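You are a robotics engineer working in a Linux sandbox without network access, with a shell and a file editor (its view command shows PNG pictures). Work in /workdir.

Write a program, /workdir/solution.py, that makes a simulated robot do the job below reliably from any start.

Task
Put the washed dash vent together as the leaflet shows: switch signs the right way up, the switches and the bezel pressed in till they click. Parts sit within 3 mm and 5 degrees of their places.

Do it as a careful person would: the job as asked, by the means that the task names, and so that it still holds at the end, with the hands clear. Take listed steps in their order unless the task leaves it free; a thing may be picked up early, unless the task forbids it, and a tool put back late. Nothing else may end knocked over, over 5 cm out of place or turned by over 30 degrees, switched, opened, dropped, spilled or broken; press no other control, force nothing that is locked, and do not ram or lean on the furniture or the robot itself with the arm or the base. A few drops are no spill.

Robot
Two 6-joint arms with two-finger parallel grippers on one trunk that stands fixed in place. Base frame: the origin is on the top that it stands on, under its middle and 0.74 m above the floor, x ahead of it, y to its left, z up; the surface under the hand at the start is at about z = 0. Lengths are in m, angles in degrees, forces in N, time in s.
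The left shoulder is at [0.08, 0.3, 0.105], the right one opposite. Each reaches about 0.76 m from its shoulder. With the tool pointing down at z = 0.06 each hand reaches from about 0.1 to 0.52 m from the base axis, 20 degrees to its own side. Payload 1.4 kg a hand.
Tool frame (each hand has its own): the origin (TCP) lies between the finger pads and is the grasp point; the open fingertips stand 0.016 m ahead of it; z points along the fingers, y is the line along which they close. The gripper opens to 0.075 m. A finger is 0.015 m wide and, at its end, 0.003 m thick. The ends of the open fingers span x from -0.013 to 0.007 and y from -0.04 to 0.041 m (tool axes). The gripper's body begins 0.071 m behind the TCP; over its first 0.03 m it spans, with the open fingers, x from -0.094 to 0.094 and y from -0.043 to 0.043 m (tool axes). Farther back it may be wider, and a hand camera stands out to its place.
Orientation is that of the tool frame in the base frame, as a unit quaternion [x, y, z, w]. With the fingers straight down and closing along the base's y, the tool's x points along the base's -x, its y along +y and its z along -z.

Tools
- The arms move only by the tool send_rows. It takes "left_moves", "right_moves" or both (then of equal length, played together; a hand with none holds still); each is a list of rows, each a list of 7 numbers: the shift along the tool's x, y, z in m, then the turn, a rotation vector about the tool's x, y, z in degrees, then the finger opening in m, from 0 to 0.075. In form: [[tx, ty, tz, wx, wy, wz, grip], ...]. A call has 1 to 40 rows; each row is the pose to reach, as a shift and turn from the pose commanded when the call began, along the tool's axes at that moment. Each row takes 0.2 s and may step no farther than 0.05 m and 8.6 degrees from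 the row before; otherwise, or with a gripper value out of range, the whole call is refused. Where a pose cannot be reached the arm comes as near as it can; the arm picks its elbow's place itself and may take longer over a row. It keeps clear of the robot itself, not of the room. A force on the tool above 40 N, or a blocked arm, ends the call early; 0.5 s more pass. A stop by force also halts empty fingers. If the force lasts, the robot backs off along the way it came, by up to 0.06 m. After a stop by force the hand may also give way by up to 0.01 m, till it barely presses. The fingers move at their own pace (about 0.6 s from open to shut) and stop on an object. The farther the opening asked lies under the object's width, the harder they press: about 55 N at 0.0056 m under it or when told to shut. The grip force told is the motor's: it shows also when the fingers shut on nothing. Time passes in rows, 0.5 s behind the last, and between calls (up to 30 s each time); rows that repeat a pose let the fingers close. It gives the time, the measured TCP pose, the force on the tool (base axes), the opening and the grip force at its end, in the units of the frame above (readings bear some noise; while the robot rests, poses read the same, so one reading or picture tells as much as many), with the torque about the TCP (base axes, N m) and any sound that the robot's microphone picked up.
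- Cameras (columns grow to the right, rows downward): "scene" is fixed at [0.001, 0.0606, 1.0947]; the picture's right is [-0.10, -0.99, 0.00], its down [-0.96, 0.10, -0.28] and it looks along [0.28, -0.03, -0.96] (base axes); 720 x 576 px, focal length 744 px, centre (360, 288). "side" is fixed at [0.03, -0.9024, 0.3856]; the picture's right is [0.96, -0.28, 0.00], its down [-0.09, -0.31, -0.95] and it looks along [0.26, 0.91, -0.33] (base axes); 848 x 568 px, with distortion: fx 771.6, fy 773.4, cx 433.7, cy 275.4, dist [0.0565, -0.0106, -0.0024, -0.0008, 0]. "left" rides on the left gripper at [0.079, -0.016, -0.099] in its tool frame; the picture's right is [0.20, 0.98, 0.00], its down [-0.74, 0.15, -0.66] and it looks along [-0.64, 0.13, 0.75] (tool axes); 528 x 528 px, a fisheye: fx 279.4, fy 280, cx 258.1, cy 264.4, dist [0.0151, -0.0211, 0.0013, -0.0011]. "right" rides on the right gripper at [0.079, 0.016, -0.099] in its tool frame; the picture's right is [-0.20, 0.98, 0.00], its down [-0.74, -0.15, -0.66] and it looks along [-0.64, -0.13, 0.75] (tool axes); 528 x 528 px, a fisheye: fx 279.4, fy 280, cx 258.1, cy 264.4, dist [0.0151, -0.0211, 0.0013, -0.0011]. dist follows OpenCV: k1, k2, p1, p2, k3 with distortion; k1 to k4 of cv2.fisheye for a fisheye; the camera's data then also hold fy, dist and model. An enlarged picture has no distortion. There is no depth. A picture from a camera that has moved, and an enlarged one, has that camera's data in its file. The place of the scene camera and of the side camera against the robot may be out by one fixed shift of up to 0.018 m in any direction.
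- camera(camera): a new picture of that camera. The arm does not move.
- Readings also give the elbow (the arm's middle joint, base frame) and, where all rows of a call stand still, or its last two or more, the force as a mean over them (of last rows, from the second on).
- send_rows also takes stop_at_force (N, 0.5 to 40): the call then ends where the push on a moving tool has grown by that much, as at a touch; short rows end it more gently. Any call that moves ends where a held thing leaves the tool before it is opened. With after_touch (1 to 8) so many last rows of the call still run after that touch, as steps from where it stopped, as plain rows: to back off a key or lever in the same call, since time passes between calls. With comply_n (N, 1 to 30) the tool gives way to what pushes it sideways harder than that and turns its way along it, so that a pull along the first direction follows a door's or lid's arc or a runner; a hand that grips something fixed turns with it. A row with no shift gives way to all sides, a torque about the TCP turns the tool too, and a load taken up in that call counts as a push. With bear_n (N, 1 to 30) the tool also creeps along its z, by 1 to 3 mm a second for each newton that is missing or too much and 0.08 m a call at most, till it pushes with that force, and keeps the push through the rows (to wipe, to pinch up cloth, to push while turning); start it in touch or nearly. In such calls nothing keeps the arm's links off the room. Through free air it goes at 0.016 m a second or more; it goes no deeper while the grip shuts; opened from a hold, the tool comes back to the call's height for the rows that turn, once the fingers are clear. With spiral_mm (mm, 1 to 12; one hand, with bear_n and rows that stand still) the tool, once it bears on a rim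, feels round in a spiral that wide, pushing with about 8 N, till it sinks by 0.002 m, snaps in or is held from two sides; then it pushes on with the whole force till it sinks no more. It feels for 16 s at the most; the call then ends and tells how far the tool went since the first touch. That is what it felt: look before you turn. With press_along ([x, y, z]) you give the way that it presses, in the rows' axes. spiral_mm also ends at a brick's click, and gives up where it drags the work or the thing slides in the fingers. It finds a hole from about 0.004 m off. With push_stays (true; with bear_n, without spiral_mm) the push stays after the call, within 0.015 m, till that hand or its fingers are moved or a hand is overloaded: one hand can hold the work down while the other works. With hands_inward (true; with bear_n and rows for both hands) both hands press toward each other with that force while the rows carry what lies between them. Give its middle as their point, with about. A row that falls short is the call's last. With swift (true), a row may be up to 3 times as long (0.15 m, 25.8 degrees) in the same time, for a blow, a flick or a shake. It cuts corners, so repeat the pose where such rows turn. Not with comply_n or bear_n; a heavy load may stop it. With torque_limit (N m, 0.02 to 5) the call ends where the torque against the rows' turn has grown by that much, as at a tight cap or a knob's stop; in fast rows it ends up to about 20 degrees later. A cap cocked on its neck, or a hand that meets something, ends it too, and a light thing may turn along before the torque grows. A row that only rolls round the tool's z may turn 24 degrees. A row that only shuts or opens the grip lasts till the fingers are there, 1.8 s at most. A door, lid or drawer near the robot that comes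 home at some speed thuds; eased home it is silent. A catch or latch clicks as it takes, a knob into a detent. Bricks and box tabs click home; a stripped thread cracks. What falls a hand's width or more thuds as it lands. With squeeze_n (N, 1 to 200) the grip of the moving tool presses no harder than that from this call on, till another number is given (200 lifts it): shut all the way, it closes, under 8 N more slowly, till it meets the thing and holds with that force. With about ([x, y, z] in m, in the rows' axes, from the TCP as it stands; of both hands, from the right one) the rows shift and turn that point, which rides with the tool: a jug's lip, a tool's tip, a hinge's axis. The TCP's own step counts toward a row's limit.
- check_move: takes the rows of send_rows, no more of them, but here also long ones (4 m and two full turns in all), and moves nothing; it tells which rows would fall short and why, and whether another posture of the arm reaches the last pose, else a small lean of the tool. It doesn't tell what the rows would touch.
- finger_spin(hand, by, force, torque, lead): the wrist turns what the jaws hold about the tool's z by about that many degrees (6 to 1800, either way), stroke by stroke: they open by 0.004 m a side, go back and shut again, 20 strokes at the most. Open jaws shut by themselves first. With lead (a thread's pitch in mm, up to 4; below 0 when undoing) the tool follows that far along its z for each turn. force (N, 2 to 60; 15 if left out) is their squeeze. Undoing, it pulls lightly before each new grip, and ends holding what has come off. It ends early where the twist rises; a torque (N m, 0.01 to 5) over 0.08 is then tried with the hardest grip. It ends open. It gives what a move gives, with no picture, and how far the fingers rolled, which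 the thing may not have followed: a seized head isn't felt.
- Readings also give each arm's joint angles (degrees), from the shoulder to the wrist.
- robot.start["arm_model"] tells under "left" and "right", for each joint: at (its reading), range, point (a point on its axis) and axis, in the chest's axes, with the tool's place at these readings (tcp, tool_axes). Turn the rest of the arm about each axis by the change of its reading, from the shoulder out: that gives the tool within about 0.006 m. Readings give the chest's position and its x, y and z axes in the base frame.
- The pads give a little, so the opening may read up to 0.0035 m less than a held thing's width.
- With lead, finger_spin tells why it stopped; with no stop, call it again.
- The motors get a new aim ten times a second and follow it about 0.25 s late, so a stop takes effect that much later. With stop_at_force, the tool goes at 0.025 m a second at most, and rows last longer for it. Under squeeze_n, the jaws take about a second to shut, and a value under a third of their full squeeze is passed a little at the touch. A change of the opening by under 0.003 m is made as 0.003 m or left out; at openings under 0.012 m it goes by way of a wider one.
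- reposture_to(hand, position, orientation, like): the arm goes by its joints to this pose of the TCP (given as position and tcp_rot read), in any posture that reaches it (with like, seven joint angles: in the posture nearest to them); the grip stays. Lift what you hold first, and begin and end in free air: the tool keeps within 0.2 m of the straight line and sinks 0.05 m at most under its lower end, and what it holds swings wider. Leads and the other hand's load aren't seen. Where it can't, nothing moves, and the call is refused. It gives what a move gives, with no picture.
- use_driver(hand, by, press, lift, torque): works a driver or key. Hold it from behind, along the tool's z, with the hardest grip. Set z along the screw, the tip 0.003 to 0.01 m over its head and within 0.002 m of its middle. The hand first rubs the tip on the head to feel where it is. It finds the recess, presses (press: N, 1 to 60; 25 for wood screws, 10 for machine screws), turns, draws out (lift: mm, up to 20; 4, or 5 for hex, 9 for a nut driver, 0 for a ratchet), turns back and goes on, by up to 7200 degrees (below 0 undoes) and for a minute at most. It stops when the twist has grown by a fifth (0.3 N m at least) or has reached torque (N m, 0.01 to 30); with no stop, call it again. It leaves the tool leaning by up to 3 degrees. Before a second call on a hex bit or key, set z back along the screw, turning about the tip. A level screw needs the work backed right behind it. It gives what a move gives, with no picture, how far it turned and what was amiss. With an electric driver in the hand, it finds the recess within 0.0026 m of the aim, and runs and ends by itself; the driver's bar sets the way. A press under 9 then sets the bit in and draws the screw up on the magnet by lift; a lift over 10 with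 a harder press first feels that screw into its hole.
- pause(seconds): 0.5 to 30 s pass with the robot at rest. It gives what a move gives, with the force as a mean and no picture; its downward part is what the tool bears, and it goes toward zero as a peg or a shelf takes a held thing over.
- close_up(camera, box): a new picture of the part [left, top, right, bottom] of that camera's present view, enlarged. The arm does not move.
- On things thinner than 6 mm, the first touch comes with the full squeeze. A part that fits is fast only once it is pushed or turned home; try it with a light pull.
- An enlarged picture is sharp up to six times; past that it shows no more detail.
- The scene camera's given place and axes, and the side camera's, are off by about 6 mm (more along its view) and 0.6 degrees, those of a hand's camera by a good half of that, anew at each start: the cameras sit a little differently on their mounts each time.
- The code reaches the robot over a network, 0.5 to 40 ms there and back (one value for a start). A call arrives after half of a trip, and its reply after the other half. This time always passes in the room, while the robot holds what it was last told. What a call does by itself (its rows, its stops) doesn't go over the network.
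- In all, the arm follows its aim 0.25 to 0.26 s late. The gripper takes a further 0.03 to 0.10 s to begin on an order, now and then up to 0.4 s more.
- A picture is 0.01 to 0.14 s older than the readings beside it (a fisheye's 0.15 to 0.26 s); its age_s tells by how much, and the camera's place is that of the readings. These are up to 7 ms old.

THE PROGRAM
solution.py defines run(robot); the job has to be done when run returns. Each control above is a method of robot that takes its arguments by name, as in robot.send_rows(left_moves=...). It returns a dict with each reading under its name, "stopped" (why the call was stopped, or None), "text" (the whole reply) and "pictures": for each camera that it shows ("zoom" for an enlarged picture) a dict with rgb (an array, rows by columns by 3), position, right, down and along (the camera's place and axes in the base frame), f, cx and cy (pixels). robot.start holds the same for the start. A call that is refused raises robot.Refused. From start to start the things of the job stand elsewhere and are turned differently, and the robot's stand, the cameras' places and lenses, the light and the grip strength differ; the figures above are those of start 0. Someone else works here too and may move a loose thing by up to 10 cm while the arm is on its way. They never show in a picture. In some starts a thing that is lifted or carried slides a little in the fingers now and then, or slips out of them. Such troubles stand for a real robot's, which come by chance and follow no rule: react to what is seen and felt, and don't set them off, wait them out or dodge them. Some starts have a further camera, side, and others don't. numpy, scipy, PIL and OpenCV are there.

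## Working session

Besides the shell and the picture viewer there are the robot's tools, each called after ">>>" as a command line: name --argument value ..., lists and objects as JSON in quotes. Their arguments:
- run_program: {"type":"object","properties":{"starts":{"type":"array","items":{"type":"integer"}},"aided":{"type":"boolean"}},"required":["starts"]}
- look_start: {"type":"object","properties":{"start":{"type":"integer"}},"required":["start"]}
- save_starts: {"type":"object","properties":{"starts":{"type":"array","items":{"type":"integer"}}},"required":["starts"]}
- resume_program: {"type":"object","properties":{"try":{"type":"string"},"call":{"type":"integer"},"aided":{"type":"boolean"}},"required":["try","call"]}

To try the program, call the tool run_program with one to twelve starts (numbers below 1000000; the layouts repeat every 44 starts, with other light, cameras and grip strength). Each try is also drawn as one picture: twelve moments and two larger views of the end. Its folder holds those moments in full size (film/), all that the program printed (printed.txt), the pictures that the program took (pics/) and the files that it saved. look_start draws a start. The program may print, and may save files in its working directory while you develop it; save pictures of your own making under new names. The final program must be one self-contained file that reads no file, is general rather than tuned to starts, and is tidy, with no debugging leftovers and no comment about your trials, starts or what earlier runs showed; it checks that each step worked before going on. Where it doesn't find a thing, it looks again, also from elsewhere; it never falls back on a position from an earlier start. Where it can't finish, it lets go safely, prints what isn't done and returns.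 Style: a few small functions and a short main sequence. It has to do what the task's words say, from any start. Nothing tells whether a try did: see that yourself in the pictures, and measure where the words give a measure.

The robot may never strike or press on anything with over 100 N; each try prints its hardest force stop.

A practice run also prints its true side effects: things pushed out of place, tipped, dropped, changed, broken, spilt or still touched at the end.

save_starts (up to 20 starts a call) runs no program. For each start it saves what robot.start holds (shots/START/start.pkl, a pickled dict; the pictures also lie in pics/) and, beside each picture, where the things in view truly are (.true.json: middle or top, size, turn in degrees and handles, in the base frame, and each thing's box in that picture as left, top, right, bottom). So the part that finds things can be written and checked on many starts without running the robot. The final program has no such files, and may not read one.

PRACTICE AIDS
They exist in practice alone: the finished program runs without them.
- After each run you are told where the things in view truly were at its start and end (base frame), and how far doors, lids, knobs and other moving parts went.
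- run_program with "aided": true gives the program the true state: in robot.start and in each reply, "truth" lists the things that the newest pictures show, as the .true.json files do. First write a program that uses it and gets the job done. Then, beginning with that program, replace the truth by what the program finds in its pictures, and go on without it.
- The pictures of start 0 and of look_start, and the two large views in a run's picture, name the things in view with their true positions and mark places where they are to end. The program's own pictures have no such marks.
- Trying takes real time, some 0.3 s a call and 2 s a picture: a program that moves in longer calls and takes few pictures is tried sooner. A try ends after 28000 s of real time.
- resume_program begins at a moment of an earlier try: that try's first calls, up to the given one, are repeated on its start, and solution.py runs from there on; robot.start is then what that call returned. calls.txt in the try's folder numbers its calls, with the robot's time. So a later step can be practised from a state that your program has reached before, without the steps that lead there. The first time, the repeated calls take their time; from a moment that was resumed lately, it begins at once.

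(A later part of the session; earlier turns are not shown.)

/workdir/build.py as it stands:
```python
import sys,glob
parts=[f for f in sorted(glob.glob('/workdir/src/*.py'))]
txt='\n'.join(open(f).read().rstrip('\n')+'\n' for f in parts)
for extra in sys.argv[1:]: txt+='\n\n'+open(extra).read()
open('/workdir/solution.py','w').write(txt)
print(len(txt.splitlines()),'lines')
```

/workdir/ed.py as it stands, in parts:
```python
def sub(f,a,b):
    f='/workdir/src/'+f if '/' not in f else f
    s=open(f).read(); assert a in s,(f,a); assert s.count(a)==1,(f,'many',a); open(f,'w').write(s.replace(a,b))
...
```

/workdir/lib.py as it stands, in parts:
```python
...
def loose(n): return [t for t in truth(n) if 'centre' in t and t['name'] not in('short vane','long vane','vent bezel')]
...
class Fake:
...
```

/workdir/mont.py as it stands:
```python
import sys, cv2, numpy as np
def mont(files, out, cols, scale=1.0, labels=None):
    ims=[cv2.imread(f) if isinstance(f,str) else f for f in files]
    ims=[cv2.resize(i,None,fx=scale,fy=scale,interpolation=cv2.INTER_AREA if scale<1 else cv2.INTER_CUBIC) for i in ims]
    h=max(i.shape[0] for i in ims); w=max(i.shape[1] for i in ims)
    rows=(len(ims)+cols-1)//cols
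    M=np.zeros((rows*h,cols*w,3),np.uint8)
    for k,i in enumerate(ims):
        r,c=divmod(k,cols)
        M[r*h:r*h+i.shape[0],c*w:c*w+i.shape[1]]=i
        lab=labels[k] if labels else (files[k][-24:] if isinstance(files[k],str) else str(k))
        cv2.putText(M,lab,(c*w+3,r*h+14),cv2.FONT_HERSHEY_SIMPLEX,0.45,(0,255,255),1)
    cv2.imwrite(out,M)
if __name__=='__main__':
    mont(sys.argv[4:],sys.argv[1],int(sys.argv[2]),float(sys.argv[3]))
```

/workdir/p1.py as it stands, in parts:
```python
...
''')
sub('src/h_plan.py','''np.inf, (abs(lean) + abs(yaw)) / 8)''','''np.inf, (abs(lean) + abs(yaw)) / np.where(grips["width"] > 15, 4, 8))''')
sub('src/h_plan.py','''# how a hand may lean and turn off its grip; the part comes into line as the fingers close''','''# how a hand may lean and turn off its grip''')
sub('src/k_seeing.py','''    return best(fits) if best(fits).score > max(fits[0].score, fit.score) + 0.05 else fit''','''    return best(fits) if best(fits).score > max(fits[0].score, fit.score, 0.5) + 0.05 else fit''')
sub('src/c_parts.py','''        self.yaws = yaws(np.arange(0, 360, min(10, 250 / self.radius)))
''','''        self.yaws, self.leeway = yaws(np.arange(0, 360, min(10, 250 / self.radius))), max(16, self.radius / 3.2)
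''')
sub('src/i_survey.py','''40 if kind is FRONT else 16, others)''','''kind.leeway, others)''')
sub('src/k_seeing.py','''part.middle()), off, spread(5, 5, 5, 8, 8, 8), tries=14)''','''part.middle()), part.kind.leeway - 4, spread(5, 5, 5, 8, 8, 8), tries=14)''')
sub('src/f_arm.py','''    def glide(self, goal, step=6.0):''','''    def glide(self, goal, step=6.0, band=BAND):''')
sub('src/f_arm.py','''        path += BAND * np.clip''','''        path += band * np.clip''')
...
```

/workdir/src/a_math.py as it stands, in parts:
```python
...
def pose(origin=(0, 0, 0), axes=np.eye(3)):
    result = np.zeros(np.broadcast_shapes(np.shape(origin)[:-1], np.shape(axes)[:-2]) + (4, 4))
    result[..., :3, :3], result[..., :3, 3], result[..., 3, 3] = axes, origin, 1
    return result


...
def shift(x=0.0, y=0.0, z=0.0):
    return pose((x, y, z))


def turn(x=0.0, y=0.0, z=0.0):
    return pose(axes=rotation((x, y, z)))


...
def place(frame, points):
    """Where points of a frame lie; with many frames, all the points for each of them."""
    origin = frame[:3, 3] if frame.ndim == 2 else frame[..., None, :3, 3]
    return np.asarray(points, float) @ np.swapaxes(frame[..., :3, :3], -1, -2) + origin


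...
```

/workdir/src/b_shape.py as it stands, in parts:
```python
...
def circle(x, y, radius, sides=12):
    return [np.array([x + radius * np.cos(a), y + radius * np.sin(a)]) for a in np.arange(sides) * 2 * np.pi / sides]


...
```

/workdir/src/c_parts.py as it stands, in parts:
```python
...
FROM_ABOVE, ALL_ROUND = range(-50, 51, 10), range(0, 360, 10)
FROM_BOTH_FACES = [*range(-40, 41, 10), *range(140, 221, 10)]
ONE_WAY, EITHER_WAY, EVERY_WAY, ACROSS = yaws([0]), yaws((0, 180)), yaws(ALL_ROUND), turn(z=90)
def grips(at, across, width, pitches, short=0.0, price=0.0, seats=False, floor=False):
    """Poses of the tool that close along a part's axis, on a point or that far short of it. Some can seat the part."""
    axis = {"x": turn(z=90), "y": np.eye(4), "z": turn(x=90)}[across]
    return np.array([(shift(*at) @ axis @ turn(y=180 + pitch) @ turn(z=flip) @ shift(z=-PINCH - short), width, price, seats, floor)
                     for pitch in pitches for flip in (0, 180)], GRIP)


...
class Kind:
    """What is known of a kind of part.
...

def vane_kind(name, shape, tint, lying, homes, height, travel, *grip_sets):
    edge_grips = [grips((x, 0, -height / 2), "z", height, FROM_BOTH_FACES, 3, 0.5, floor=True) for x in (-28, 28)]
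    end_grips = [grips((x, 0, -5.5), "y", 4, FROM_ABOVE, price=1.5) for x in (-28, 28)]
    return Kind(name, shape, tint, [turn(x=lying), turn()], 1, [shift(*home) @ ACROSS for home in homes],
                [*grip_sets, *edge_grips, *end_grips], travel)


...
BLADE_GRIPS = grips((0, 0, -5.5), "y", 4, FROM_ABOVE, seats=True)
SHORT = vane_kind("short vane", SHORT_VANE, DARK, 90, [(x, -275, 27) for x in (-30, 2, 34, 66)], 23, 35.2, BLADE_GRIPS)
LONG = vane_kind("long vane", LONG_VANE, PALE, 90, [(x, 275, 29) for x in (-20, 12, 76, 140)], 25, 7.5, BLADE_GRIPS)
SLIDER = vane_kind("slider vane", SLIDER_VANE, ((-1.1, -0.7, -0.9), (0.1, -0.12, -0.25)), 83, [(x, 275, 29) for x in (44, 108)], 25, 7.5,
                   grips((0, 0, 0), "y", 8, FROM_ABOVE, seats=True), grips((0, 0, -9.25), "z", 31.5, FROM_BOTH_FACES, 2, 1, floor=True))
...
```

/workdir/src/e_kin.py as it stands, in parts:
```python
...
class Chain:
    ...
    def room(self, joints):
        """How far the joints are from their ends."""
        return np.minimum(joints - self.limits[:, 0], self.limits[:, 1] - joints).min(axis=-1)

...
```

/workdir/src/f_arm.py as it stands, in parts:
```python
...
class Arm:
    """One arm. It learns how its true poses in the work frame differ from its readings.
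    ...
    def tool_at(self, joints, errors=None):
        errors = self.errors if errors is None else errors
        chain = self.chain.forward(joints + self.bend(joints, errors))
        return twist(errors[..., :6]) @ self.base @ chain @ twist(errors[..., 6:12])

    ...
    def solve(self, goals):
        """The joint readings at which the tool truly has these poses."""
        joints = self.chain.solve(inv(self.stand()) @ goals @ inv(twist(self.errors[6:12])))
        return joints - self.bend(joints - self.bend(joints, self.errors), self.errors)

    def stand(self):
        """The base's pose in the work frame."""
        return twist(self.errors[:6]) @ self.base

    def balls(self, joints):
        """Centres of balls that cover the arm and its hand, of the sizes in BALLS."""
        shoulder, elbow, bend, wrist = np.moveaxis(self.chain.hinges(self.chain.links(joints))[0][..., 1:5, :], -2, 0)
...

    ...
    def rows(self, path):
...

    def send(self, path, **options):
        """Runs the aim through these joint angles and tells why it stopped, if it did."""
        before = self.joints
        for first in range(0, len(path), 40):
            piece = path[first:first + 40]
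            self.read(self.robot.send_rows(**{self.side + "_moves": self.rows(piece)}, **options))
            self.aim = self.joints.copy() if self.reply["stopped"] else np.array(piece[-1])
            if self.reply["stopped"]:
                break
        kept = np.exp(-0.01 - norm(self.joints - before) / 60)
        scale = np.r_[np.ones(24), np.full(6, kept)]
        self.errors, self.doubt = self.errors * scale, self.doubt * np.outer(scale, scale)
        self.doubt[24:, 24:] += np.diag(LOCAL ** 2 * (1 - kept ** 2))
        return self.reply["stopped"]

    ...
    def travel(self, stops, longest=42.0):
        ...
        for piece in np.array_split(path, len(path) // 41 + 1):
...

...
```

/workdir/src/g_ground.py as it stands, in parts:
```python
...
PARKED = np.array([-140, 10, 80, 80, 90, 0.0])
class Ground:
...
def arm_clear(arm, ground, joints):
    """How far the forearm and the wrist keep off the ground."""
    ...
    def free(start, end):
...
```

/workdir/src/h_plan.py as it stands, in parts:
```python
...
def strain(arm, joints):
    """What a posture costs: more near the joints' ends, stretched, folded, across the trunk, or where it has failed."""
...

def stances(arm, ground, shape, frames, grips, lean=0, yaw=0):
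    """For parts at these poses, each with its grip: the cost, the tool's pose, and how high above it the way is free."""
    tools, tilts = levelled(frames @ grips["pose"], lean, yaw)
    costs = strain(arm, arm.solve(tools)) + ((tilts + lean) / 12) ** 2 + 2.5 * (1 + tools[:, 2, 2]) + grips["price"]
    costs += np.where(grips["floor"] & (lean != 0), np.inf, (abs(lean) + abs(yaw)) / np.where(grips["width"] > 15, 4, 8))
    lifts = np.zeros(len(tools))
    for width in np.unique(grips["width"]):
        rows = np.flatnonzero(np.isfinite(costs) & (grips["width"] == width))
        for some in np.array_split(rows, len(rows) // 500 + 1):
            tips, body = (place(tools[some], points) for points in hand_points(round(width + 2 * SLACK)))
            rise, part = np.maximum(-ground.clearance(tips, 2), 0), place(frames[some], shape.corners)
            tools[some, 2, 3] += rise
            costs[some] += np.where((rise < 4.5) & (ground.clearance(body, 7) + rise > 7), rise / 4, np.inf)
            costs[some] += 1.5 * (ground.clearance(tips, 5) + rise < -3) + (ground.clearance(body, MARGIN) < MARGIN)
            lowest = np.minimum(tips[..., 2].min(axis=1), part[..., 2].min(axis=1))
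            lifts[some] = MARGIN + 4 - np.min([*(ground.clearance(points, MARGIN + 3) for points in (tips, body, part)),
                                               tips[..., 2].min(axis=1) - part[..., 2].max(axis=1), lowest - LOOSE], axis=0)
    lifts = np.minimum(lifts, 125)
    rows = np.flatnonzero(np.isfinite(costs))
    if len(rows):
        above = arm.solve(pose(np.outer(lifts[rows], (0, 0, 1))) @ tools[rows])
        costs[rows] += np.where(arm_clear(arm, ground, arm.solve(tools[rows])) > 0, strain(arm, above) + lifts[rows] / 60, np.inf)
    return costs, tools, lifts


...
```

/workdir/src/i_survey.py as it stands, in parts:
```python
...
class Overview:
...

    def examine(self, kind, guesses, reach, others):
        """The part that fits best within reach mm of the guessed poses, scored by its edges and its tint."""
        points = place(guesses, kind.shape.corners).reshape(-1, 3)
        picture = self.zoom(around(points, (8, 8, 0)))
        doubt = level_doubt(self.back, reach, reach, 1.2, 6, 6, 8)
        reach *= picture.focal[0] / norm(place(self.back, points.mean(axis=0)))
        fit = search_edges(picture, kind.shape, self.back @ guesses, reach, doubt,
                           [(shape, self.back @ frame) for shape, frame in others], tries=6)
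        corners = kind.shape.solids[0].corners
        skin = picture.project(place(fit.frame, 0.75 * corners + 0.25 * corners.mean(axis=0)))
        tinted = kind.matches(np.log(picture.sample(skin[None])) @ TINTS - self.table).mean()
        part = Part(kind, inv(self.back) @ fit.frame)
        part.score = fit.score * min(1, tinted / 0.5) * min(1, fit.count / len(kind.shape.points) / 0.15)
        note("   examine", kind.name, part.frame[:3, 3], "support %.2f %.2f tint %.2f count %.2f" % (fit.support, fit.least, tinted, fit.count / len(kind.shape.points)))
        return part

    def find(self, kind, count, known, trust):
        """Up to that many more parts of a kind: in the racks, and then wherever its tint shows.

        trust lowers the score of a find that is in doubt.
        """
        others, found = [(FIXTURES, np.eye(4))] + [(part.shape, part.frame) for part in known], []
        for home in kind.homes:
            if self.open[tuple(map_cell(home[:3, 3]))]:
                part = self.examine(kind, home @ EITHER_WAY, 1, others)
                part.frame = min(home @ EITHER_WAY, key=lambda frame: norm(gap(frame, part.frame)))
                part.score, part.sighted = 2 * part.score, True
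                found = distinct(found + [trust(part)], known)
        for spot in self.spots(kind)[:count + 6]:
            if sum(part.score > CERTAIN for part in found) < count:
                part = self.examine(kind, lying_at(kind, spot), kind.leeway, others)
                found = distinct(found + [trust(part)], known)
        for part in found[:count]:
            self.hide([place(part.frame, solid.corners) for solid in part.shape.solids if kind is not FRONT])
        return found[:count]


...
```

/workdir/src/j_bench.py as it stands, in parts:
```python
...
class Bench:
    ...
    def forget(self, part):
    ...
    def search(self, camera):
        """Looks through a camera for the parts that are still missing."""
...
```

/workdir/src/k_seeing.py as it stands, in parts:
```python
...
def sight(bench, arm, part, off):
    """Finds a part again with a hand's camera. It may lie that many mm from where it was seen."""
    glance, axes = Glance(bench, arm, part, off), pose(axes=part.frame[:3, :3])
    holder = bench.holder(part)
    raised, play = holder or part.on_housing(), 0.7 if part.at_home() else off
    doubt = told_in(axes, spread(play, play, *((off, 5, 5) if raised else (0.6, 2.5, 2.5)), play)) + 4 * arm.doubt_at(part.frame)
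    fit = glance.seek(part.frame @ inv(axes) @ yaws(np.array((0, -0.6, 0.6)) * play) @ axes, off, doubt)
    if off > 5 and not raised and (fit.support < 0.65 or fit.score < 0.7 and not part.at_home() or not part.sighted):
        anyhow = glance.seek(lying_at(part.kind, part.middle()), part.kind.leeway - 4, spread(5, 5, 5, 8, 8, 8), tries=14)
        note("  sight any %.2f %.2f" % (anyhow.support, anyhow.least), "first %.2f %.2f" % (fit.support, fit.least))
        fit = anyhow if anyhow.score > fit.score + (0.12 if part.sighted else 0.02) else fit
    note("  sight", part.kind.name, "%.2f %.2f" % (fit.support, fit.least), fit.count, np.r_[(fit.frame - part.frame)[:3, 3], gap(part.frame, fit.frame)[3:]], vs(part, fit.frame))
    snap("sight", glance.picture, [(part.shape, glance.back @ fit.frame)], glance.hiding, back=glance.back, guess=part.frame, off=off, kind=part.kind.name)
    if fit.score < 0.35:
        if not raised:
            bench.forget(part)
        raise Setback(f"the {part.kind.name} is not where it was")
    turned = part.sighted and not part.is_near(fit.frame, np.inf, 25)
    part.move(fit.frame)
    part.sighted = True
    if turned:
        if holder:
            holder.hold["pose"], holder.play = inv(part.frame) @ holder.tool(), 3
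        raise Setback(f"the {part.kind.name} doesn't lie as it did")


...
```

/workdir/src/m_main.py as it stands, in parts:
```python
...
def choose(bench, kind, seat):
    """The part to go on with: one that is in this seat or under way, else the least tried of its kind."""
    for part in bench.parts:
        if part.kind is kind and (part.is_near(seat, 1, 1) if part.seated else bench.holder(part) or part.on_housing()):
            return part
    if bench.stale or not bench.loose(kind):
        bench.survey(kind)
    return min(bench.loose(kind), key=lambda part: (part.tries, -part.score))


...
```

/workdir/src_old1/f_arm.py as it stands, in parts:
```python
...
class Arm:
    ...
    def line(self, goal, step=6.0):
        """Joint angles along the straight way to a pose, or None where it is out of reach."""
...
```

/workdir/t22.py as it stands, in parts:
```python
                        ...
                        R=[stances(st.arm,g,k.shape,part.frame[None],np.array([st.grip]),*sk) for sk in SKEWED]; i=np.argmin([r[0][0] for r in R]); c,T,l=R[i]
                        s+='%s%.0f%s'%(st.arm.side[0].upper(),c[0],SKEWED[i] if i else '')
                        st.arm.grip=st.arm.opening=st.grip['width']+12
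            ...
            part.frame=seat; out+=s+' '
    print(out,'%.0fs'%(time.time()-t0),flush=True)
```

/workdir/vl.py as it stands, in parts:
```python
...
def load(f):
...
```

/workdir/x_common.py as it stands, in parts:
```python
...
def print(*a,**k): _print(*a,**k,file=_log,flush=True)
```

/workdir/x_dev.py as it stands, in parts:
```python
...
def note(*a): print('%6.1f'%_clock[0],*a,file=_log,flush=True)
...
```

```bash
cd /workdir && cat runs/036_start19/log.txt | cut -c1-900
```

```text
   0.0 left 74 no [ 80.8 -30.8 152.   58.8  90.  154.8]
   0.0 left 254 [ 91.2 -14.  118.9  75.1  90.  -14.8] [ 91.2  -8.4 138.   50.4  90.  -14.8] every row is in reach ['stopped', 'text', 'every row is in reach', 'truth', 'pictures']
   0.0 left -16 [ 74.3 -19.3 122.6  76.7  90.   58.3] [ 74.3 -14.1 142.4  51.7  90.   58.3] left hand would fall short: row 8 (row 8: the arm would meet the robot's body; short by 0.007 m and 0.0 degrees; no clear posture reaches the last pose from here; it does with the tool turned by [4.0, 14.0, 0.0] degrees about the base axes) ['stopped', 'text', 'left hand would fall short', 'truth', 'pictures']
   0.0 left 164 [102.6 -25.6 126.4  79.2  90.  -93.4] [102.6 -21.4 147.2  54.2  90.  -93.4] left hand would fall short: row 3, 4, 5, 6, 7, 8 (row 3: joint 6 at its end (1 is at the shoulder); short by 0.037 m and 107.0 degrees; no clear posture reaches the last pose from here; it does with the tool turned by [13.0, 7.0, 0.0] degrees about the base axes) ['stopped', 'text', 'left hand would fall short', 'truth', 'pictures']
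   0.0 right 74 [ 87.6  95.8 -57.3 141.5  90.   13.6] [87.6 50.9 56.3 72.8 90.  13.6] right hand would fall short: row 1, 2, 3, 4, 8 (row 1: joint 4 at its end (1 is at the shoulder); short by 0.028 m and 3.0 degrees; no clear posture reaches the last pose from here; it does with the tool turned by [13.0, 7.0, 0.0] degrees about the base axes) ['stopped', 'text', 'right hand would fall short', 'truth', 'pictures']
   0.0 right 254 no [  90.6   29.9   91.7   58.3   90.  -163.4]
   0.0 right -16 [83.2 36.1 59.  84.9 90.  99.2] [83.2 37.2 80.1 62.7 90.  99.2] every row is in reach ['stopped', 'text', 'every row is in reach', 'truth', 'pictures']
   0.0 right 164 [ 94.4  43.8  46.   90.2  90.  -69.6] [ 94.4  42.7  70.9  66.5  90.  -69.6] right hand would fall short: row 3, 7, 8 (row 3: joint 4 at its end (1 is at the shoulder); short by 0.012 m and 3.0 degrees; no clear posture reaches the last pose from here; it does with the tool turned by [14.0, -4.0, 0.0] degrees about the base axes) ['stopped', 'text', 'right hand would fall short', 'truth', 'pictures']
```

```bash
cd /workdir && cat > x_pr.py <<'EOF'
def run(robot):
    arms=[Arm(robot,s) for s in ('left','right')]; rng=np.random.default_rng(int(abs(robot.start['left_position'][0])*1e5)); out=[]; t0=time.time()
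    for a in arms: a.errors[:]=0
    for a in arms:
        a.travel([PARKED])
    for a in arms:
        a.grip=35; a.travel([np.r_[0,0,100,70,90,0.]]); n=0; t0=time.time()
        while n<700 and time.time()-t0<240:
            goal=shift(rng.uniform(20,230),a.sign*rng.uniform(-200,480),rng.choice([16,16,30,60,100]))@turn(*rng.normal(0,16,2),0)@turn(z=rng.uniform(0,360))@turn(y=180)
            j=a.solve(goal)
            if a.chain.room(j)<3 or (j[2]<125 and j[0]<55): continue
            path=np.linspace(a.aim,j,7)[1:]
            r=robot.check_move(**{a.side+'_moves':a.rows(path)}); out.append((a.side,j,goal,r['text'])); n+=1
        a.travel([PARKED])
    pickle.dump(out,open('probe.pkl','wb')); note(len(out))
EOF
python3 build.py x_dev.py x_pr.py
```

```text
1965 lines
```

>>> run_program --starts '[19,18]'

```text
start 19: the program ran to its end; ended at 39 s after 1406 calls; force stops 0; side effects: none; picture: runs/037_start19/film.png
truly, at the start (base frame, m): short vane middle [0.24, -0.245, 0.016], turned -90.0 degrees; short vane middle [0.272, -0.245, 0.016], turned -90.0 degrees; short vane middle [0.304, -0.245, 0.016], turned -90.0 degrees; short vane middle [0.336, -0.245, 0.016], turned -90.0 degrees; long vane middle [0.25, 0.305, 0.017], turned -90.0 degrees; long vane middle [0.282, 0.305, 0.017], turned -90.0 degrees; long vane middle [0.346, 0.305, 0.017], turned -90.0 degrees; long vane middle [0.41, 0.305, 0.017], turned -90.0 degrees; slider vane middle [0.396, 0.217, 0.004], turned 0.0 degrees; slider vane middle [0.068, 0.134, 0.004], turned 74.0 degrees; vent thumbwheel middle [0.385, -0.22, 0.019], turned -90.0 degrees; vent thumbwheel middle [0.286, -0.373, 0.015], turned -5.0 degrees; hazard switch middle [0.565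, -0.216, 0.014], turned -154.0 degrees; demister switch middle [0.54, -0.275, 0.014], turned 176.0 degrees; lock switch middle [0.513, -0.193, 0.014], turned -145.0 degrees; vent bezel middle [0.428, 0.024, 0.009], turned -95.0 degrees
truly, at the end (base frame, m): short vane middle [0.24, -0.245, 0.016], turned -90.0 degrees; short vane middle [0.272, -0.245, 0.016], turned -90.0 degrees; short vane middle [0.304, -0.245, 0.016], turned -90.0 degrees; short vane middle [0.336, -0.245, 0.016], turned -90.0 degrees; long vane middle [0.25, 0.305, 0.017], turned -90.0 degrees; long vane middle [0.282, 0.305, 0.017], turned -90.0 degrees; long vane middle [0.346, 0.305, 0.017], turned -90.0 degrees; long vane middle [0.41, 0.305, 0.017], turned -90.0 degrees; slider vane middle [0.396, 0.217, 0.004], turned 0.0 degrees; slider vane middle [0.068, 0.134, 0.004], turned 74.0 degrees; vent thumbwheel middle [0.385, -0.22, 0.019], turned -90.0 degrees; vent thumbwheel middle [0.286, -0.373, 0.015], turned -5.0 degrees; hazard switch middle [0.565, -0.216, 0.014], turned -154.0 degrees; demister switch middle [0.54, -0.275, 0.014], turned 176.0 degrees; lock switch middle [0.513, -0.193, 0.014], turned -145.0 degrees; vent bezel middle [0.428, 0.024, 0.009], turned -95.0 degrees

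start 18: the program ran to its end; ended at 32 s after 1406 calls; force stops 0; side effects: none; picture: runs/037_start18/film.png
truly, at the start (base frame, m): short vane middle [0.24, -0.245, 0.016], turned -90.0 degrees; short vane middle [0.272, -0.245, 0.016], turned -90.0 degrees; short vane middle [0.304, -0.245, 0.016], turned -90.0 degrees; short vane middle [0.336, -0.245, 0.016], turned -90.0 degrees; long vane middle [0.25, 0.305, 0.017], turned -90.0 degrees; long vane middle [0.282, 0.305, 0.017], turned -90.0 degrees; long vane middle [0.346, 0.305, 0.017], turned -90.0 degrees; long vane middle [0.41, 0.305, 0.017], turned -90.0 degrees; slider vane middle [0.274, 0.22, 0.004], turned 3.0 degrees; slider vane middle [0.451, 0.28, 0.004], turned 89.0 degrees; vent thumbwheel middle [0.12, -0.091, 0.015], turned -71.0 degrees; vent thumbwheel middle [0.526, -0.22, 0.015], turned -73.0 degrees; hazard switch middle [0.435, -0.245, 0.016], turned -90.0 degrees; demister switch middle [0.578, -0.292, 0.014], turned -13.0 degrees; lock switch middle [0.577, -0.225, 0.014], turned 111.0 degrees; vent bezel middle [0.43, 0.015, 0.009], turned -82.0 degrees
truly, at the end (base frame, m): short vane middle [0.24, -0.245, 0.016], turned -90.0 degrees; short vane middle [0.272, -0.245, 0.016], turned -90.0 degrees; short vane middle [0.304, -0.245, 0.016], turned -90.0 degrees; short vane middle [0.336, -0.245, 0.016], turned -90.0 degrees; long vane middle [0.25, 0.305, 0.017], turned -90.0 degrees; long vane middle [0.282, 0.305, 0.017], turned -90.0 degrees; long vane middle [0.346, 0.305, 0.017], turned -90.0 degrees; long vane middle [0.41, 0.305, 0.017], turned -90.0 degrees; slider vane middle [0.274, 0.22, 0.004], turned 3.0 degrees; slider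 vane middle [0.451, 0.28, 0.004], turned 89.0 degrees; vent thumbwheel middle [0.12, -0.091, 0.015], turned -71.0 degrees; vent thumbwheel middle [0.526, -0.22, 0.015], turned -73.0 degrees; hazard switch middle [0.435, -0.245, 0.016], turned -90.0 degrees; demister switch middle [0.578, -0.292, 0.014], turned -13.0 degrees; lock switch middle [0.577, -0.225, 0.014], turned 111.0 degrees; vent bezel middle [0.43, 0.015, 0.009], turned -82.0 degrees
```

```bash
cd /workdir; python3 - <<'EOF'
import pickle,glob,re,collections
for f in glob.glob('runs/037*/probe.pkl'):
    D=pickle.load(open(f,'rb')); print(f,len(D))
    c=collections.Counter(re.sub(r'[\d.]+','#',re.search(r'\(row \d+: (.*?);',t)[1]) if 'short' in t else 'ok' for s,j,g,t in D); print(c)
EOF
```

```text
runs/037_start19/probe.pkl 1400
Counter({'ok': 793, "the arm would meet the robot's body": 554, 'joint # at its end (# is at the shoulder)': 53})
runs/037_start18/probe.pkl 1400
Counter({'ok': 799, "the arm would meet the robot's body": 541, 'joint # at its end (# is at the shoulder)': 58, 'the arm would meet the other arm': 1, 'joint #, # at its end (# is at the shoulder)': 1})
```

```bash
cd /workdir && cat > t49.py <<'EOF'
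from lib import *
import re
arms={s:Arm(Fake(19),s) for s in ('left','right')}
for a in arms.values(): a.errors[:]=0
def data(n):
    R=[]
    for s,j,g,t in pickle.load(open('runs/037_start%d/probe.pkl'%n,'rb')):
        if 'short' in t:
            rows=[int(x) for x in re.search(r'short: row ([\d, ]+) \(',t)[1].split(',')]
            if 'body' not in t or rows[-1]!=6: continue
            by=float(re.search(r'short by ([\d.]+) m',t)[1])*1000 if rows==[6] else np.nan
            R.append((s,j,g,1,by))
        else: R.append((s,j,g,0,0))
    return R
if __name__=='__main__':
  ims=[]
  for n in (19,18):
    R=data(n); print(n,len(R),sum(r[3] for r in R))
    for s in ('left','right'):
        im=np.full((700,460,3),255,np.uint8); a=arms[s]
        for s_,j,g,bad,by in R:
            if s_!=s: continue
            p=place(g,[(0,0,-80),(90,0,-110)]); f=lambda q:(int(q[0]*1.2+120),int(620-a.sign*q[1]*1.0-150))
            cv2.circle(im,f(p[0]),3,(0,0,255) if bad else (0,160,0),-1); cv2.line(im,f(p[0]),f(p[0]+(p[1]-p[0])*0.15),(0,0,255) if bad else (0,160,0))
        cv2.circle(im,f((0,0)),5,(0,0,0),-1); cv2.circle(im,f((60,a.sign*300)),5,(0,0,0),-1); ims.append(im)
  cv2.imwrite('v/a.png',np.hstack(ims))
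EOF
python3 t49.py
```

```text
19 1347 554
18 1340 541
```

View /workdir/v/a.png

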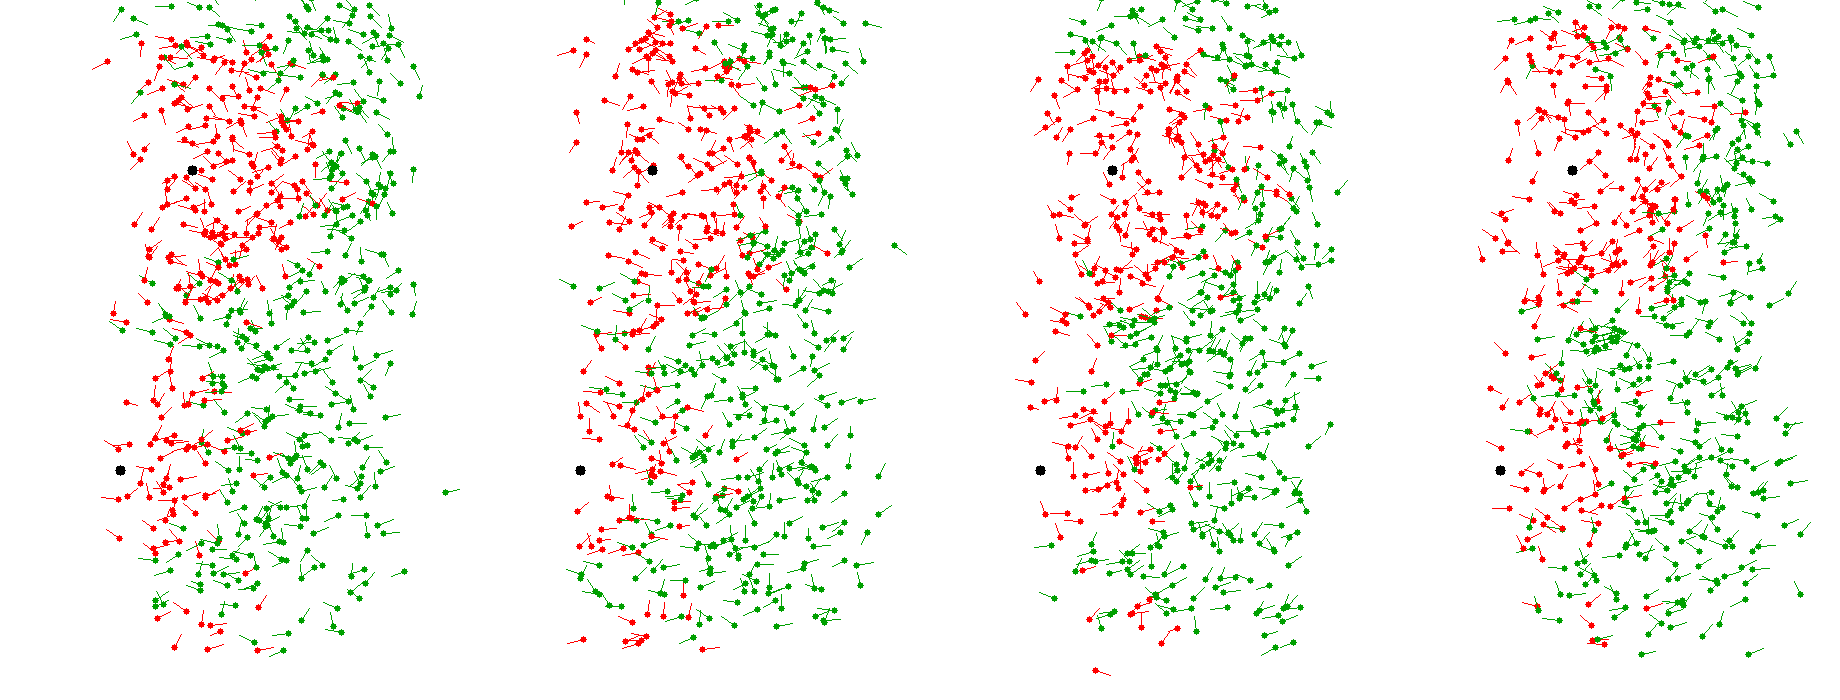

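```bash
cd /workdir && cat > t50.py <<'EOF'
from t49 import *
from scipy.optimize import minimize
R=data(19)+data(18)
S=np.array([1 if r[0]=='left' else -1 for r in R]); J=np.array([r[1] for r in R]); G=np.array([r[2] for r in R]); Y=np.array([r[3] for r in R]); 
B=np.array([arms[r[0]].balls(r[1]) for r in R])
def seg(P,a,b):
    d=b-a; t=np.clip(((P-a)*d).sum(-1)/(d*d).sum(-1),0,1); return norm(P-a-t[...,None]*d,axis=-1)
def model(p,parts=False):
    hand=p[:28].reshape(7,4); q=p[28:]
    P=np.concatenate([place(G,np.c_[hand[:,0],hand[:,1],hand[:,2]]),B[:,5:9]],1); rad=np.r_[hand[:,3],q[9:13]]
    own=np.c_[np.full(len(S),q[0]),300*S,0*S][:,None]; oth=own*(1,-1,1); up=np.array([0,0,1.])
    D=np.stack([seg(P,own,own+up*q[1])-q[2],seg(P,oth,oth+up*q[1])-q[2],seg(P,np.zeros(3),up*q[3])-q[4],seg(P,np.array([q[5],0,0]),np.array([q[6],0,1000]))-q[7],
        seg(P,B[:,:1],B[:,3:4])-q[8]+np.r_[np.zeros(7),np.full(4,500)]],-1)-rad[:,None]
    if parts: return D
    D=D.reshape(len(D),-1); m=D.min(1); return m-2*np.log(np.exp(-(D-m[:,None])/2).sum(1))
p0=np.r_[np.array([(-45,0,-125,40),(-70,0,-70,35),(-10,0,-70,40),(-10,0,-10,25),(40,0,-120,25),(90,0,-110,35),(0,0,-130,30)]).ravel(),60,110,45,100,45,0,0,25,40,40,40,45,40].astype(float)
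def loss(p): z=model(p)*(1-2*Y)/4; return np.minimum(np.logaddexp(0,-z),4+0.1*np.logaddexp(0,-z)).sum()+((p-p0)**2).sum()/1500
print('start err',((model(p0)<0)!=Y).mean())
r=minimize(loss,p0,method='L-BFGS-B',options=dict(maxiter=80,eps=0.05)); p=r.x; m=model(p)
print('err',((m<0)!=Y).mean(),'bad but >5,10,20:',[((m>k)&(Y==1)).sum() for k in (5,10,20)],'ok but <-5,-10:',[((m<-k)&(Y==0)).sum() for k in (5,10)]); print(p[:28].reshape(7,4).round(),p[28:].round())
D=model(p,True); near=(abs(m)<15); w=D.reshape(len(D),-1).argmin(1); print(np.bincount(w[near],minlength=55).reshape(11,5))
pickle.dump(p,open('self.pkl','wb'))
EOF
time python3 t50.py
```

```text
start err 0.17454410122813546
err 0.05284704131001117 bad but >5,10,20: [np.int64(34), np.int64(13), np.int64(0)] ok but <-5,-10: [np.int64(33), np.int64(16)]
[[ -43.    3. -125.   40.]
 [ -55.    2.  -75.   58.]
 [  -8.    0.  -58.   53.]
 [ -15.    2.  -24.   46.]
 [  40.    0. -118.   24.]
 [  73.    4. -118.   34.]
 [  -0.    1. -130.   27.]] [  6.  -0. 119.  61.  35. -27. -25.   9.  35.  20.  46.  44.  51.]
[[  0   0   0   0   2]
 [ 26  17  47   5  34]
 [ 35   3  39   1  30]
 [100  15  23   0  13]
 [  0   0   0   0   0]
 [ 16   0  15  12 128]
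 [  0   0   0   0   0]
 [  0   0   0   3   0]
 [  0   0   0   4   0]
 [  0   0   0   0   0]
 [  0   1   0  17   0]]
real	0m44.133s
user	0m51.848s
sys	0m0.076s
```

```bash
cd /workdir && cat > p2.py <<'EOF'
from ed import *
sub('src/c_parts.py','''def vane_kind(name, shape, tint, lying, homes, height, travel, *grip_sets):
    edge_grips = [grips((x, 0, -height / 2), "z", height, FROM_BOTH_FACES, 3, 0.5, floor=True) for x in (-28, 28)]
    end_grips = [grips((x, 0, -5.5), "y", 4, FROM_ABOVE, price=1.5) for x in (-28, 28)]
    return Kind(name, shape, tint, [turn(x=lying), turn()], 1, [shift(*home) @ ACROSS for home in homes],
                [*grip_sets, *edge_grips, *end_grips], travel)
''','''def vane_kind(name, shape, tint, lying, homes, length, height, travel, *grip_sets):
    """A vane can also be taken near an end, by its faces or its edges, or by a tab with the hand leaning over the blade."""
    for end in (1, -1):
        tab = grips((end * (length / 2 + 8.2), 0, 17 - height), "z", 8, FROM_BOTH_FACES, 3, 4, floor=True)
        grip_sets += (tab[(end * tab["pose"][:, 0, 0] < 0) & (end * tab["pose"][:, 0, 2] > -0.1)],
                      grips((end * 28, 0, -height / 2), "z", height, FROM_BOTH_FACES, 3, 0.5, floor=True),
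                      grips((end * 28, 0, -5.5), "y", 4, FROM_ABOVE, price=1.5))
    return Kind(name, shape, tint, [turn(x=lying), turn()], 1, [shift(*home) @ ACROSS for home in homes], grip_sets, travel)
''')
sub('src/c_parts.py','''(-30, 2, 34, 66)], 23, 35.2''','''(-30, 2, 34, 66)], 73.6, 23, 35.2''')
sub('src/c_parts.py','''(-20, 12, 76, 140)], 25, 7.5''','''(-20, 12, 76, 140)], 83.6, 25, 7.5''')
sub('src/c_parts.py','''(44, 108)], 25, 7.5''','''(44, 108)], 83.6, 25, 7.5''')
sub('src/h_plan.py','''def stances(arm, ground, shape, frames, grips, lean=0, yaw=0):
    """For parts at these poses, each with its grip: the cost, the tool's pose, and how high above it the way is free."""
''','''def stances(arm, ground, shape, frames, grips, lean=0, yaw=0):
    """For parts at these poses, each with its grip: the cost, the tool's pose, and how high above it the way is free.

    For a part at one pose, the robot is asked about those postures that come near its body.
    """
''')
sub('src/h_plan.py','''np.where(grips["floor"] & (lean != 0), np.inf,''','''np.where(grips["floor"] & bool(lean or yaw), np.inf,''')
sub('src/h_plan.py','''        above = arm.solve(pose(np.outer(lifts[rows], (0, 0, 1))) @ tools[rows])
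        costs[rows] += np.where(arm_clear(arm, ground, arm.solve(tools[rows])) > 0, strain(arm, above) + lifts[rows] / 60, np.inf)
''','''        joints, above = arm.solve(tools[rows]), arm.solve(pose(np.outer(lifts[rows], (0, 0, 1))) @ tools[rows])
        costs[rows] += np.where(arm_clear(arm, ground, joints) > 0, strain(arm, above) + lifts[rows] / 60, np.inf)
        for row, *postures in zip(rows, above, joints) if (frames == frames[0]).all() else ():
            if costs[row] < 60 and (postures[1][0] > 55 or postures[1][2] > 125) and arm.meets_body(postures):
                costs[row] = np.inf
''')
sub('src/f_arm.py','''    def send(self, path, **options):''','''    def meets_body(self, postures):
        """Whether the robot would stop short of one of these postures to keep clear of itself."""
        path = [*np.linspace(self.aim, postures[0], 11)[1:], *postures[1:]]
        rows, _, why = self.robot.check_move(**{self.side + "_moves": self.rows(path)})["text"].partition("(")
        return "body" in why and int(rows.split()[-1]) >= 10

    def send(self, path, **options):''')
sub('src/i_survey.py','''    def examine(self, kind, guesses, reach, others):
        """The part that fits best within reach mm of the guessed poses, scored by its edges and its tint."""''','''    def examine(self, kind, guesses, reach, others, bare=0.5):
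        """The part that fits best within reach mm of the guesses, scored by its edges and by whether that share of it shows its tint."""''')
sub('src/i_survey.py','''min(1, tinted / 0.5)''','''min(1, tinted / bare)''')
sub('src/i_survey.py','''home @ EITHER_WAY, 1, others)''','''home @ EITHER_WAY, 1, others, 0.2)''')
sub('src/k_seeing.py','''    if fit.score < 0.35:
        if not raised:''','''    if fit.score < 0.35 or fit.least < 0.25 and not part.sighted:
        if not raised:''')
sub('src/m_main.py','''    if bench.stale or not bench.loose(kind):
''','''    for part in bench.loose(kind):
        if part.tries >= 4:
            bench.forget(part)
    if bench.stale or not bench.loose(kind):
''')
EOF
python3 p2.py && cat >> lib.py <<'EOF'
_self=pickle.load(open('/workdir/self.pkl','rb')); asked=[0]
def _meets(arm,postures):
    asked[0]+=1
    def seg(P,a,b):
        d=b-a; t=np.clip(((P-a)*d).sum(-1)/((d*d).sum(-1)+1e-9),0,1); return norm(P-a-t[...,None]*d,axis=-1)
    hand=_self[:28].reshape(7,4); q=_self[28:]; up=np.array([0,0,1.])
    for j in postures:
        B=place(inv(arm.stand()),arm.balls(j)); P=np.vstack([place(inv(arm.stand())@arm.tool_at(j),hand[:,:3]),B[5:9]]); rad=np.r_[hand[:,3],q[9:13]]; own=np.array([q[0],300,0.]); oth=own*(1,-1,1)
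        D=np.stack([seg(P,own,own+up*q[1])-q[2],seg(P,oth,oth+up*q[1])-q[2],seg(P,np.zeros(3),up*q[3])-q[4],seg(P,np.array([q[5],0,0]),np.array([q[6],0,1000]))-q[7],seg(P,B[0],B[3])-q[8]+np.r_[np.zeros(7),np.full(4,500)]],-1)-rad[:,None]
        if D.min()<3: return True
    return False
Arm.meets_body=_meets
EOF
sed -i "s/print(out,'%.0fs'%(time.time()-t0),flush=True)/print(out,'%.0fs'%(time.time()-t0),lib.asked[0],flush=True); lib.asked[0]=0/; s/s+='%s%.0f%s'%(st.arm.side\[0\].upper(),c\[0\],SKEWED\[i\] if i else '')/s+='%s%.0f%s%s'%(st.arm.side[0].upper(),c[0],SKEWED[i] if i else '','TAB' if st.grip['floor'] and st.grip['width']==8 else '')/" t22.py
(timeout 560 python3 t22.py $(seq 0 16) > p_a.txt 2>&1 & timeout 560 python3 t22.py $(seq 17 33) > p_b.txt 2>&1; wait; cat p_a.txt p_b.txt | sed 's/?? //g')
```

```text
 0 sl:L2h>1 sl:L3h>1 th:L2>1 th:!!no grip gets[-145. -284.] ha:R1tR1>1 de:R1>5 lo:R1>1 be:L1>0  15s 537
 1 sl:L2h>1 sl:L2h>1 th:R1>5 th:R1>1 ha:R1tR1>1 de:R1>1 lo:R1>1 be:L1>0  7s 239
 2 sl:L2h>1 sl:L2h>1 th:R1>1 th:R2>1 ha:R1>1 de:R1>1 lo:R3tR1>1 be:R1>0  9s 265
 3 sl:R5h>1 sl:L2h>1 th:R1>1 th:R2>1 ha:R1>1 de:R5(-12, 0)>1 lo:R1>1 be:R1>0  6s 275
 4 sl:L2h>1 sl:L14tL2h>1 th:R1h>1 th:R4>1 ha:R3>1 de:R1>1 lo:R1tR1>1 be:L1>0  9s 416
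 5 sl:L4h>1 sl:L4h>1 th:R5(12, 0)>5 th:R1>1 ha:R1>1 de:R1>1 lo:R1>1 be:L1>0  7s 253
 6 sl:R1>1 sl:L4h>1 th:R1>1 th:R1>1 ha:R1tR1>1 de:R1tR1>1 lo:R5(12, 0)>2 be:R1>0  8s 799
 7 sl:L2h>1 sl:L5h>1 th:R1>5 th:R1>1 ha:R1tR1>1 de:R2tR1>1 lo:R1>1 be:L1>0  9s 727
 8 sl:L2h>1 sl:L5h>1 th:R1>5 th:R4h>1 ha:R1>1 de:R1tR1>1 lo:R1>5 be:L1>0  11s 305
 9 sl:L2h>1 sl:L1>1 th:L7(12, 0)>1 th:L1>1 ha:R1>1 de:R1>1 lo:R1tR1>1 be:R2>1  6s 683
10 sl:L2h>1 sl:L5h>1 th:L6>1 th:R3>1 ha:R1>1 de:R2>1 lo:R3>2 be:L1>0  7s 809
11 sl:L2h>1 sl:L1>1 th:R5(0, 20)h>1 th:R1>1 ha:R1tR1>1 de:R1>1 lo:R3>5 be:L1>0  9s 320
12 sl:L2h>1 sl:L4h>1 th:L11(-12, 0)>1 th:R7(-12, 0)>1 ha:R1>2 de:R1>3 lo:R1>4 be:L1>0  5s 166
13 sl:L9h>1 sl:L2h>1 th:L4>1 th:R1>1 ha:R1>1 de:R1>1 lo:R1>1 be:L1>0  5s 520
14 sl:L2h>1 sl:L3h>1 th:L8(-12, 0)>1 th:R1>1 ha:R1>1 de:R5(-12, 0)>1 lo:R1tR3>1 be:R1>0  8s 468
15 sl:R5h>1 sl:L2h>1 th:L9(0, -20)>1 th:R1>1 ha:R1tR1>1 de:R2>1 lo:R1>1 be:L1>0  7s 435
16 sl:L3>1 sl:L3h>1 th:R1>1 th:R5(0, 20)>1 ha:R2>1 de:R1tR1>1 lo:R1>1 be:R1>0  6s 839
17 sl:L5h>1 sl:L4h>1 th:R5(-12, 0)>1 th:R3>1 ha:R1tR2>1 de:R6(-12, 0)tR1>1 lo:R9(12, 0)>1 be:R1>0  18s 873
18 sl:!!no grip gets[  4. 181.] sl:L5TABh>1 th:L3>1 th:R1>1 ha:R1>1 de:R5(12, 0)>1 lo:R1tR1>1 be:L1>0  7s 445
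19 sl:L3h>1 sl:!!no grip gets[-193.  101.] th:R1>5 th:R1>1 ha:R5(-12, 0)>1 de:R5(-12, 0)>2 lo:R1>1 be:L1>0  7s 270
20 sl:L1>1 sl:L2h>1 th:R1>1 th:R1>1 ha:R1>1 de:R1>1 lo:R1tR1>1 be:R1>0  9s 965
21 sl:L2h>1 sl:L6h>1 th:L5>1 th:R1>1 ha:R1tR1>1 de:R2>4 lo:R1>1 be:L1>0  8s 593
22 sl:L2h>1 sl:L2h>1 th:L5>1 th:R1>1 ha:R1tR1>1 de:R1>1 lo:R2>1 be:L1>0  7s 501
23 sl:L3h>1 sl:L3tL2h>1 th:R10(12, -20)>1 th:R5(12, 0)>1 ha:R1tR1>1 de:R1tL2>1 lo:R1>1 be:R1>0  10s 641
24 sl:L6h>1 sl:L2h>1 th:R1>5 th:R2>1 ha:R1>1 de:R2>1 lo:R1>1 be:L1>0  7s 420
25 sl:R3>1 sl:L2h>1 th:R1>1 th:R1>1 ha:R1>1 de:R1tR1>1 lo:R5(-12, 0)>1 be:R1>0  6s 639
26 sl:L29h>4 sl:L2h>1 th:R1>5 th:R5(-12, 0)>1 ha:R6(12, 0)>1 de:R1tR1>1 lo:R1>1 be:L1>0  8s 501
27 sl:L2h>1 sl:L4h>1 th:R1h>1 th:R1>1 ha:R1>1 de:R1>1 lo:R4>1 be:L2>0  7s 317
28 sl:L5h>1 sl:L6h>1 th:L5(0, -20)>1 th:R1>1 ha:R1tR1>1 de:R1>1 lo:R1tR1>1 be:L1>0  10s 697
29 sl:R4tR2h>1 sl:L7h>1 th:R1h>1 th:R1>1 ha:R1>1 de:R1tR1>1 lo:R2>1 be:L1>0  10s 468
30 sl:L10h>1 sl:L2h>1 th:R1>5 th:R2>1 ha:R1>1 de:R1>1 lo:R1>5 be:L1>0  8s 579
31 sl:L2h>1 sl:L2h>1 th:R1>1 th:R1>1 ha:R8(-12, 0)tR1>1 de:R1>1 lo:R1tR1>1 be:R1>0  8s 509
32 sl:L2h>1 sl:L3h>1 th:L4>1 th:R3(-12, 0)>1 ha:R1>2 de:R1tL1>1 lo:R1tL2>1 be:L1>0  9s 708
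33 sl:R5hh>1 sl:L2h>1 th:R1>5 th:R6(0, 20)>1 ha:R1>1 de:R1tR1>1 lo:R5(12, 0)>1 be:L1>0  9s 441
```

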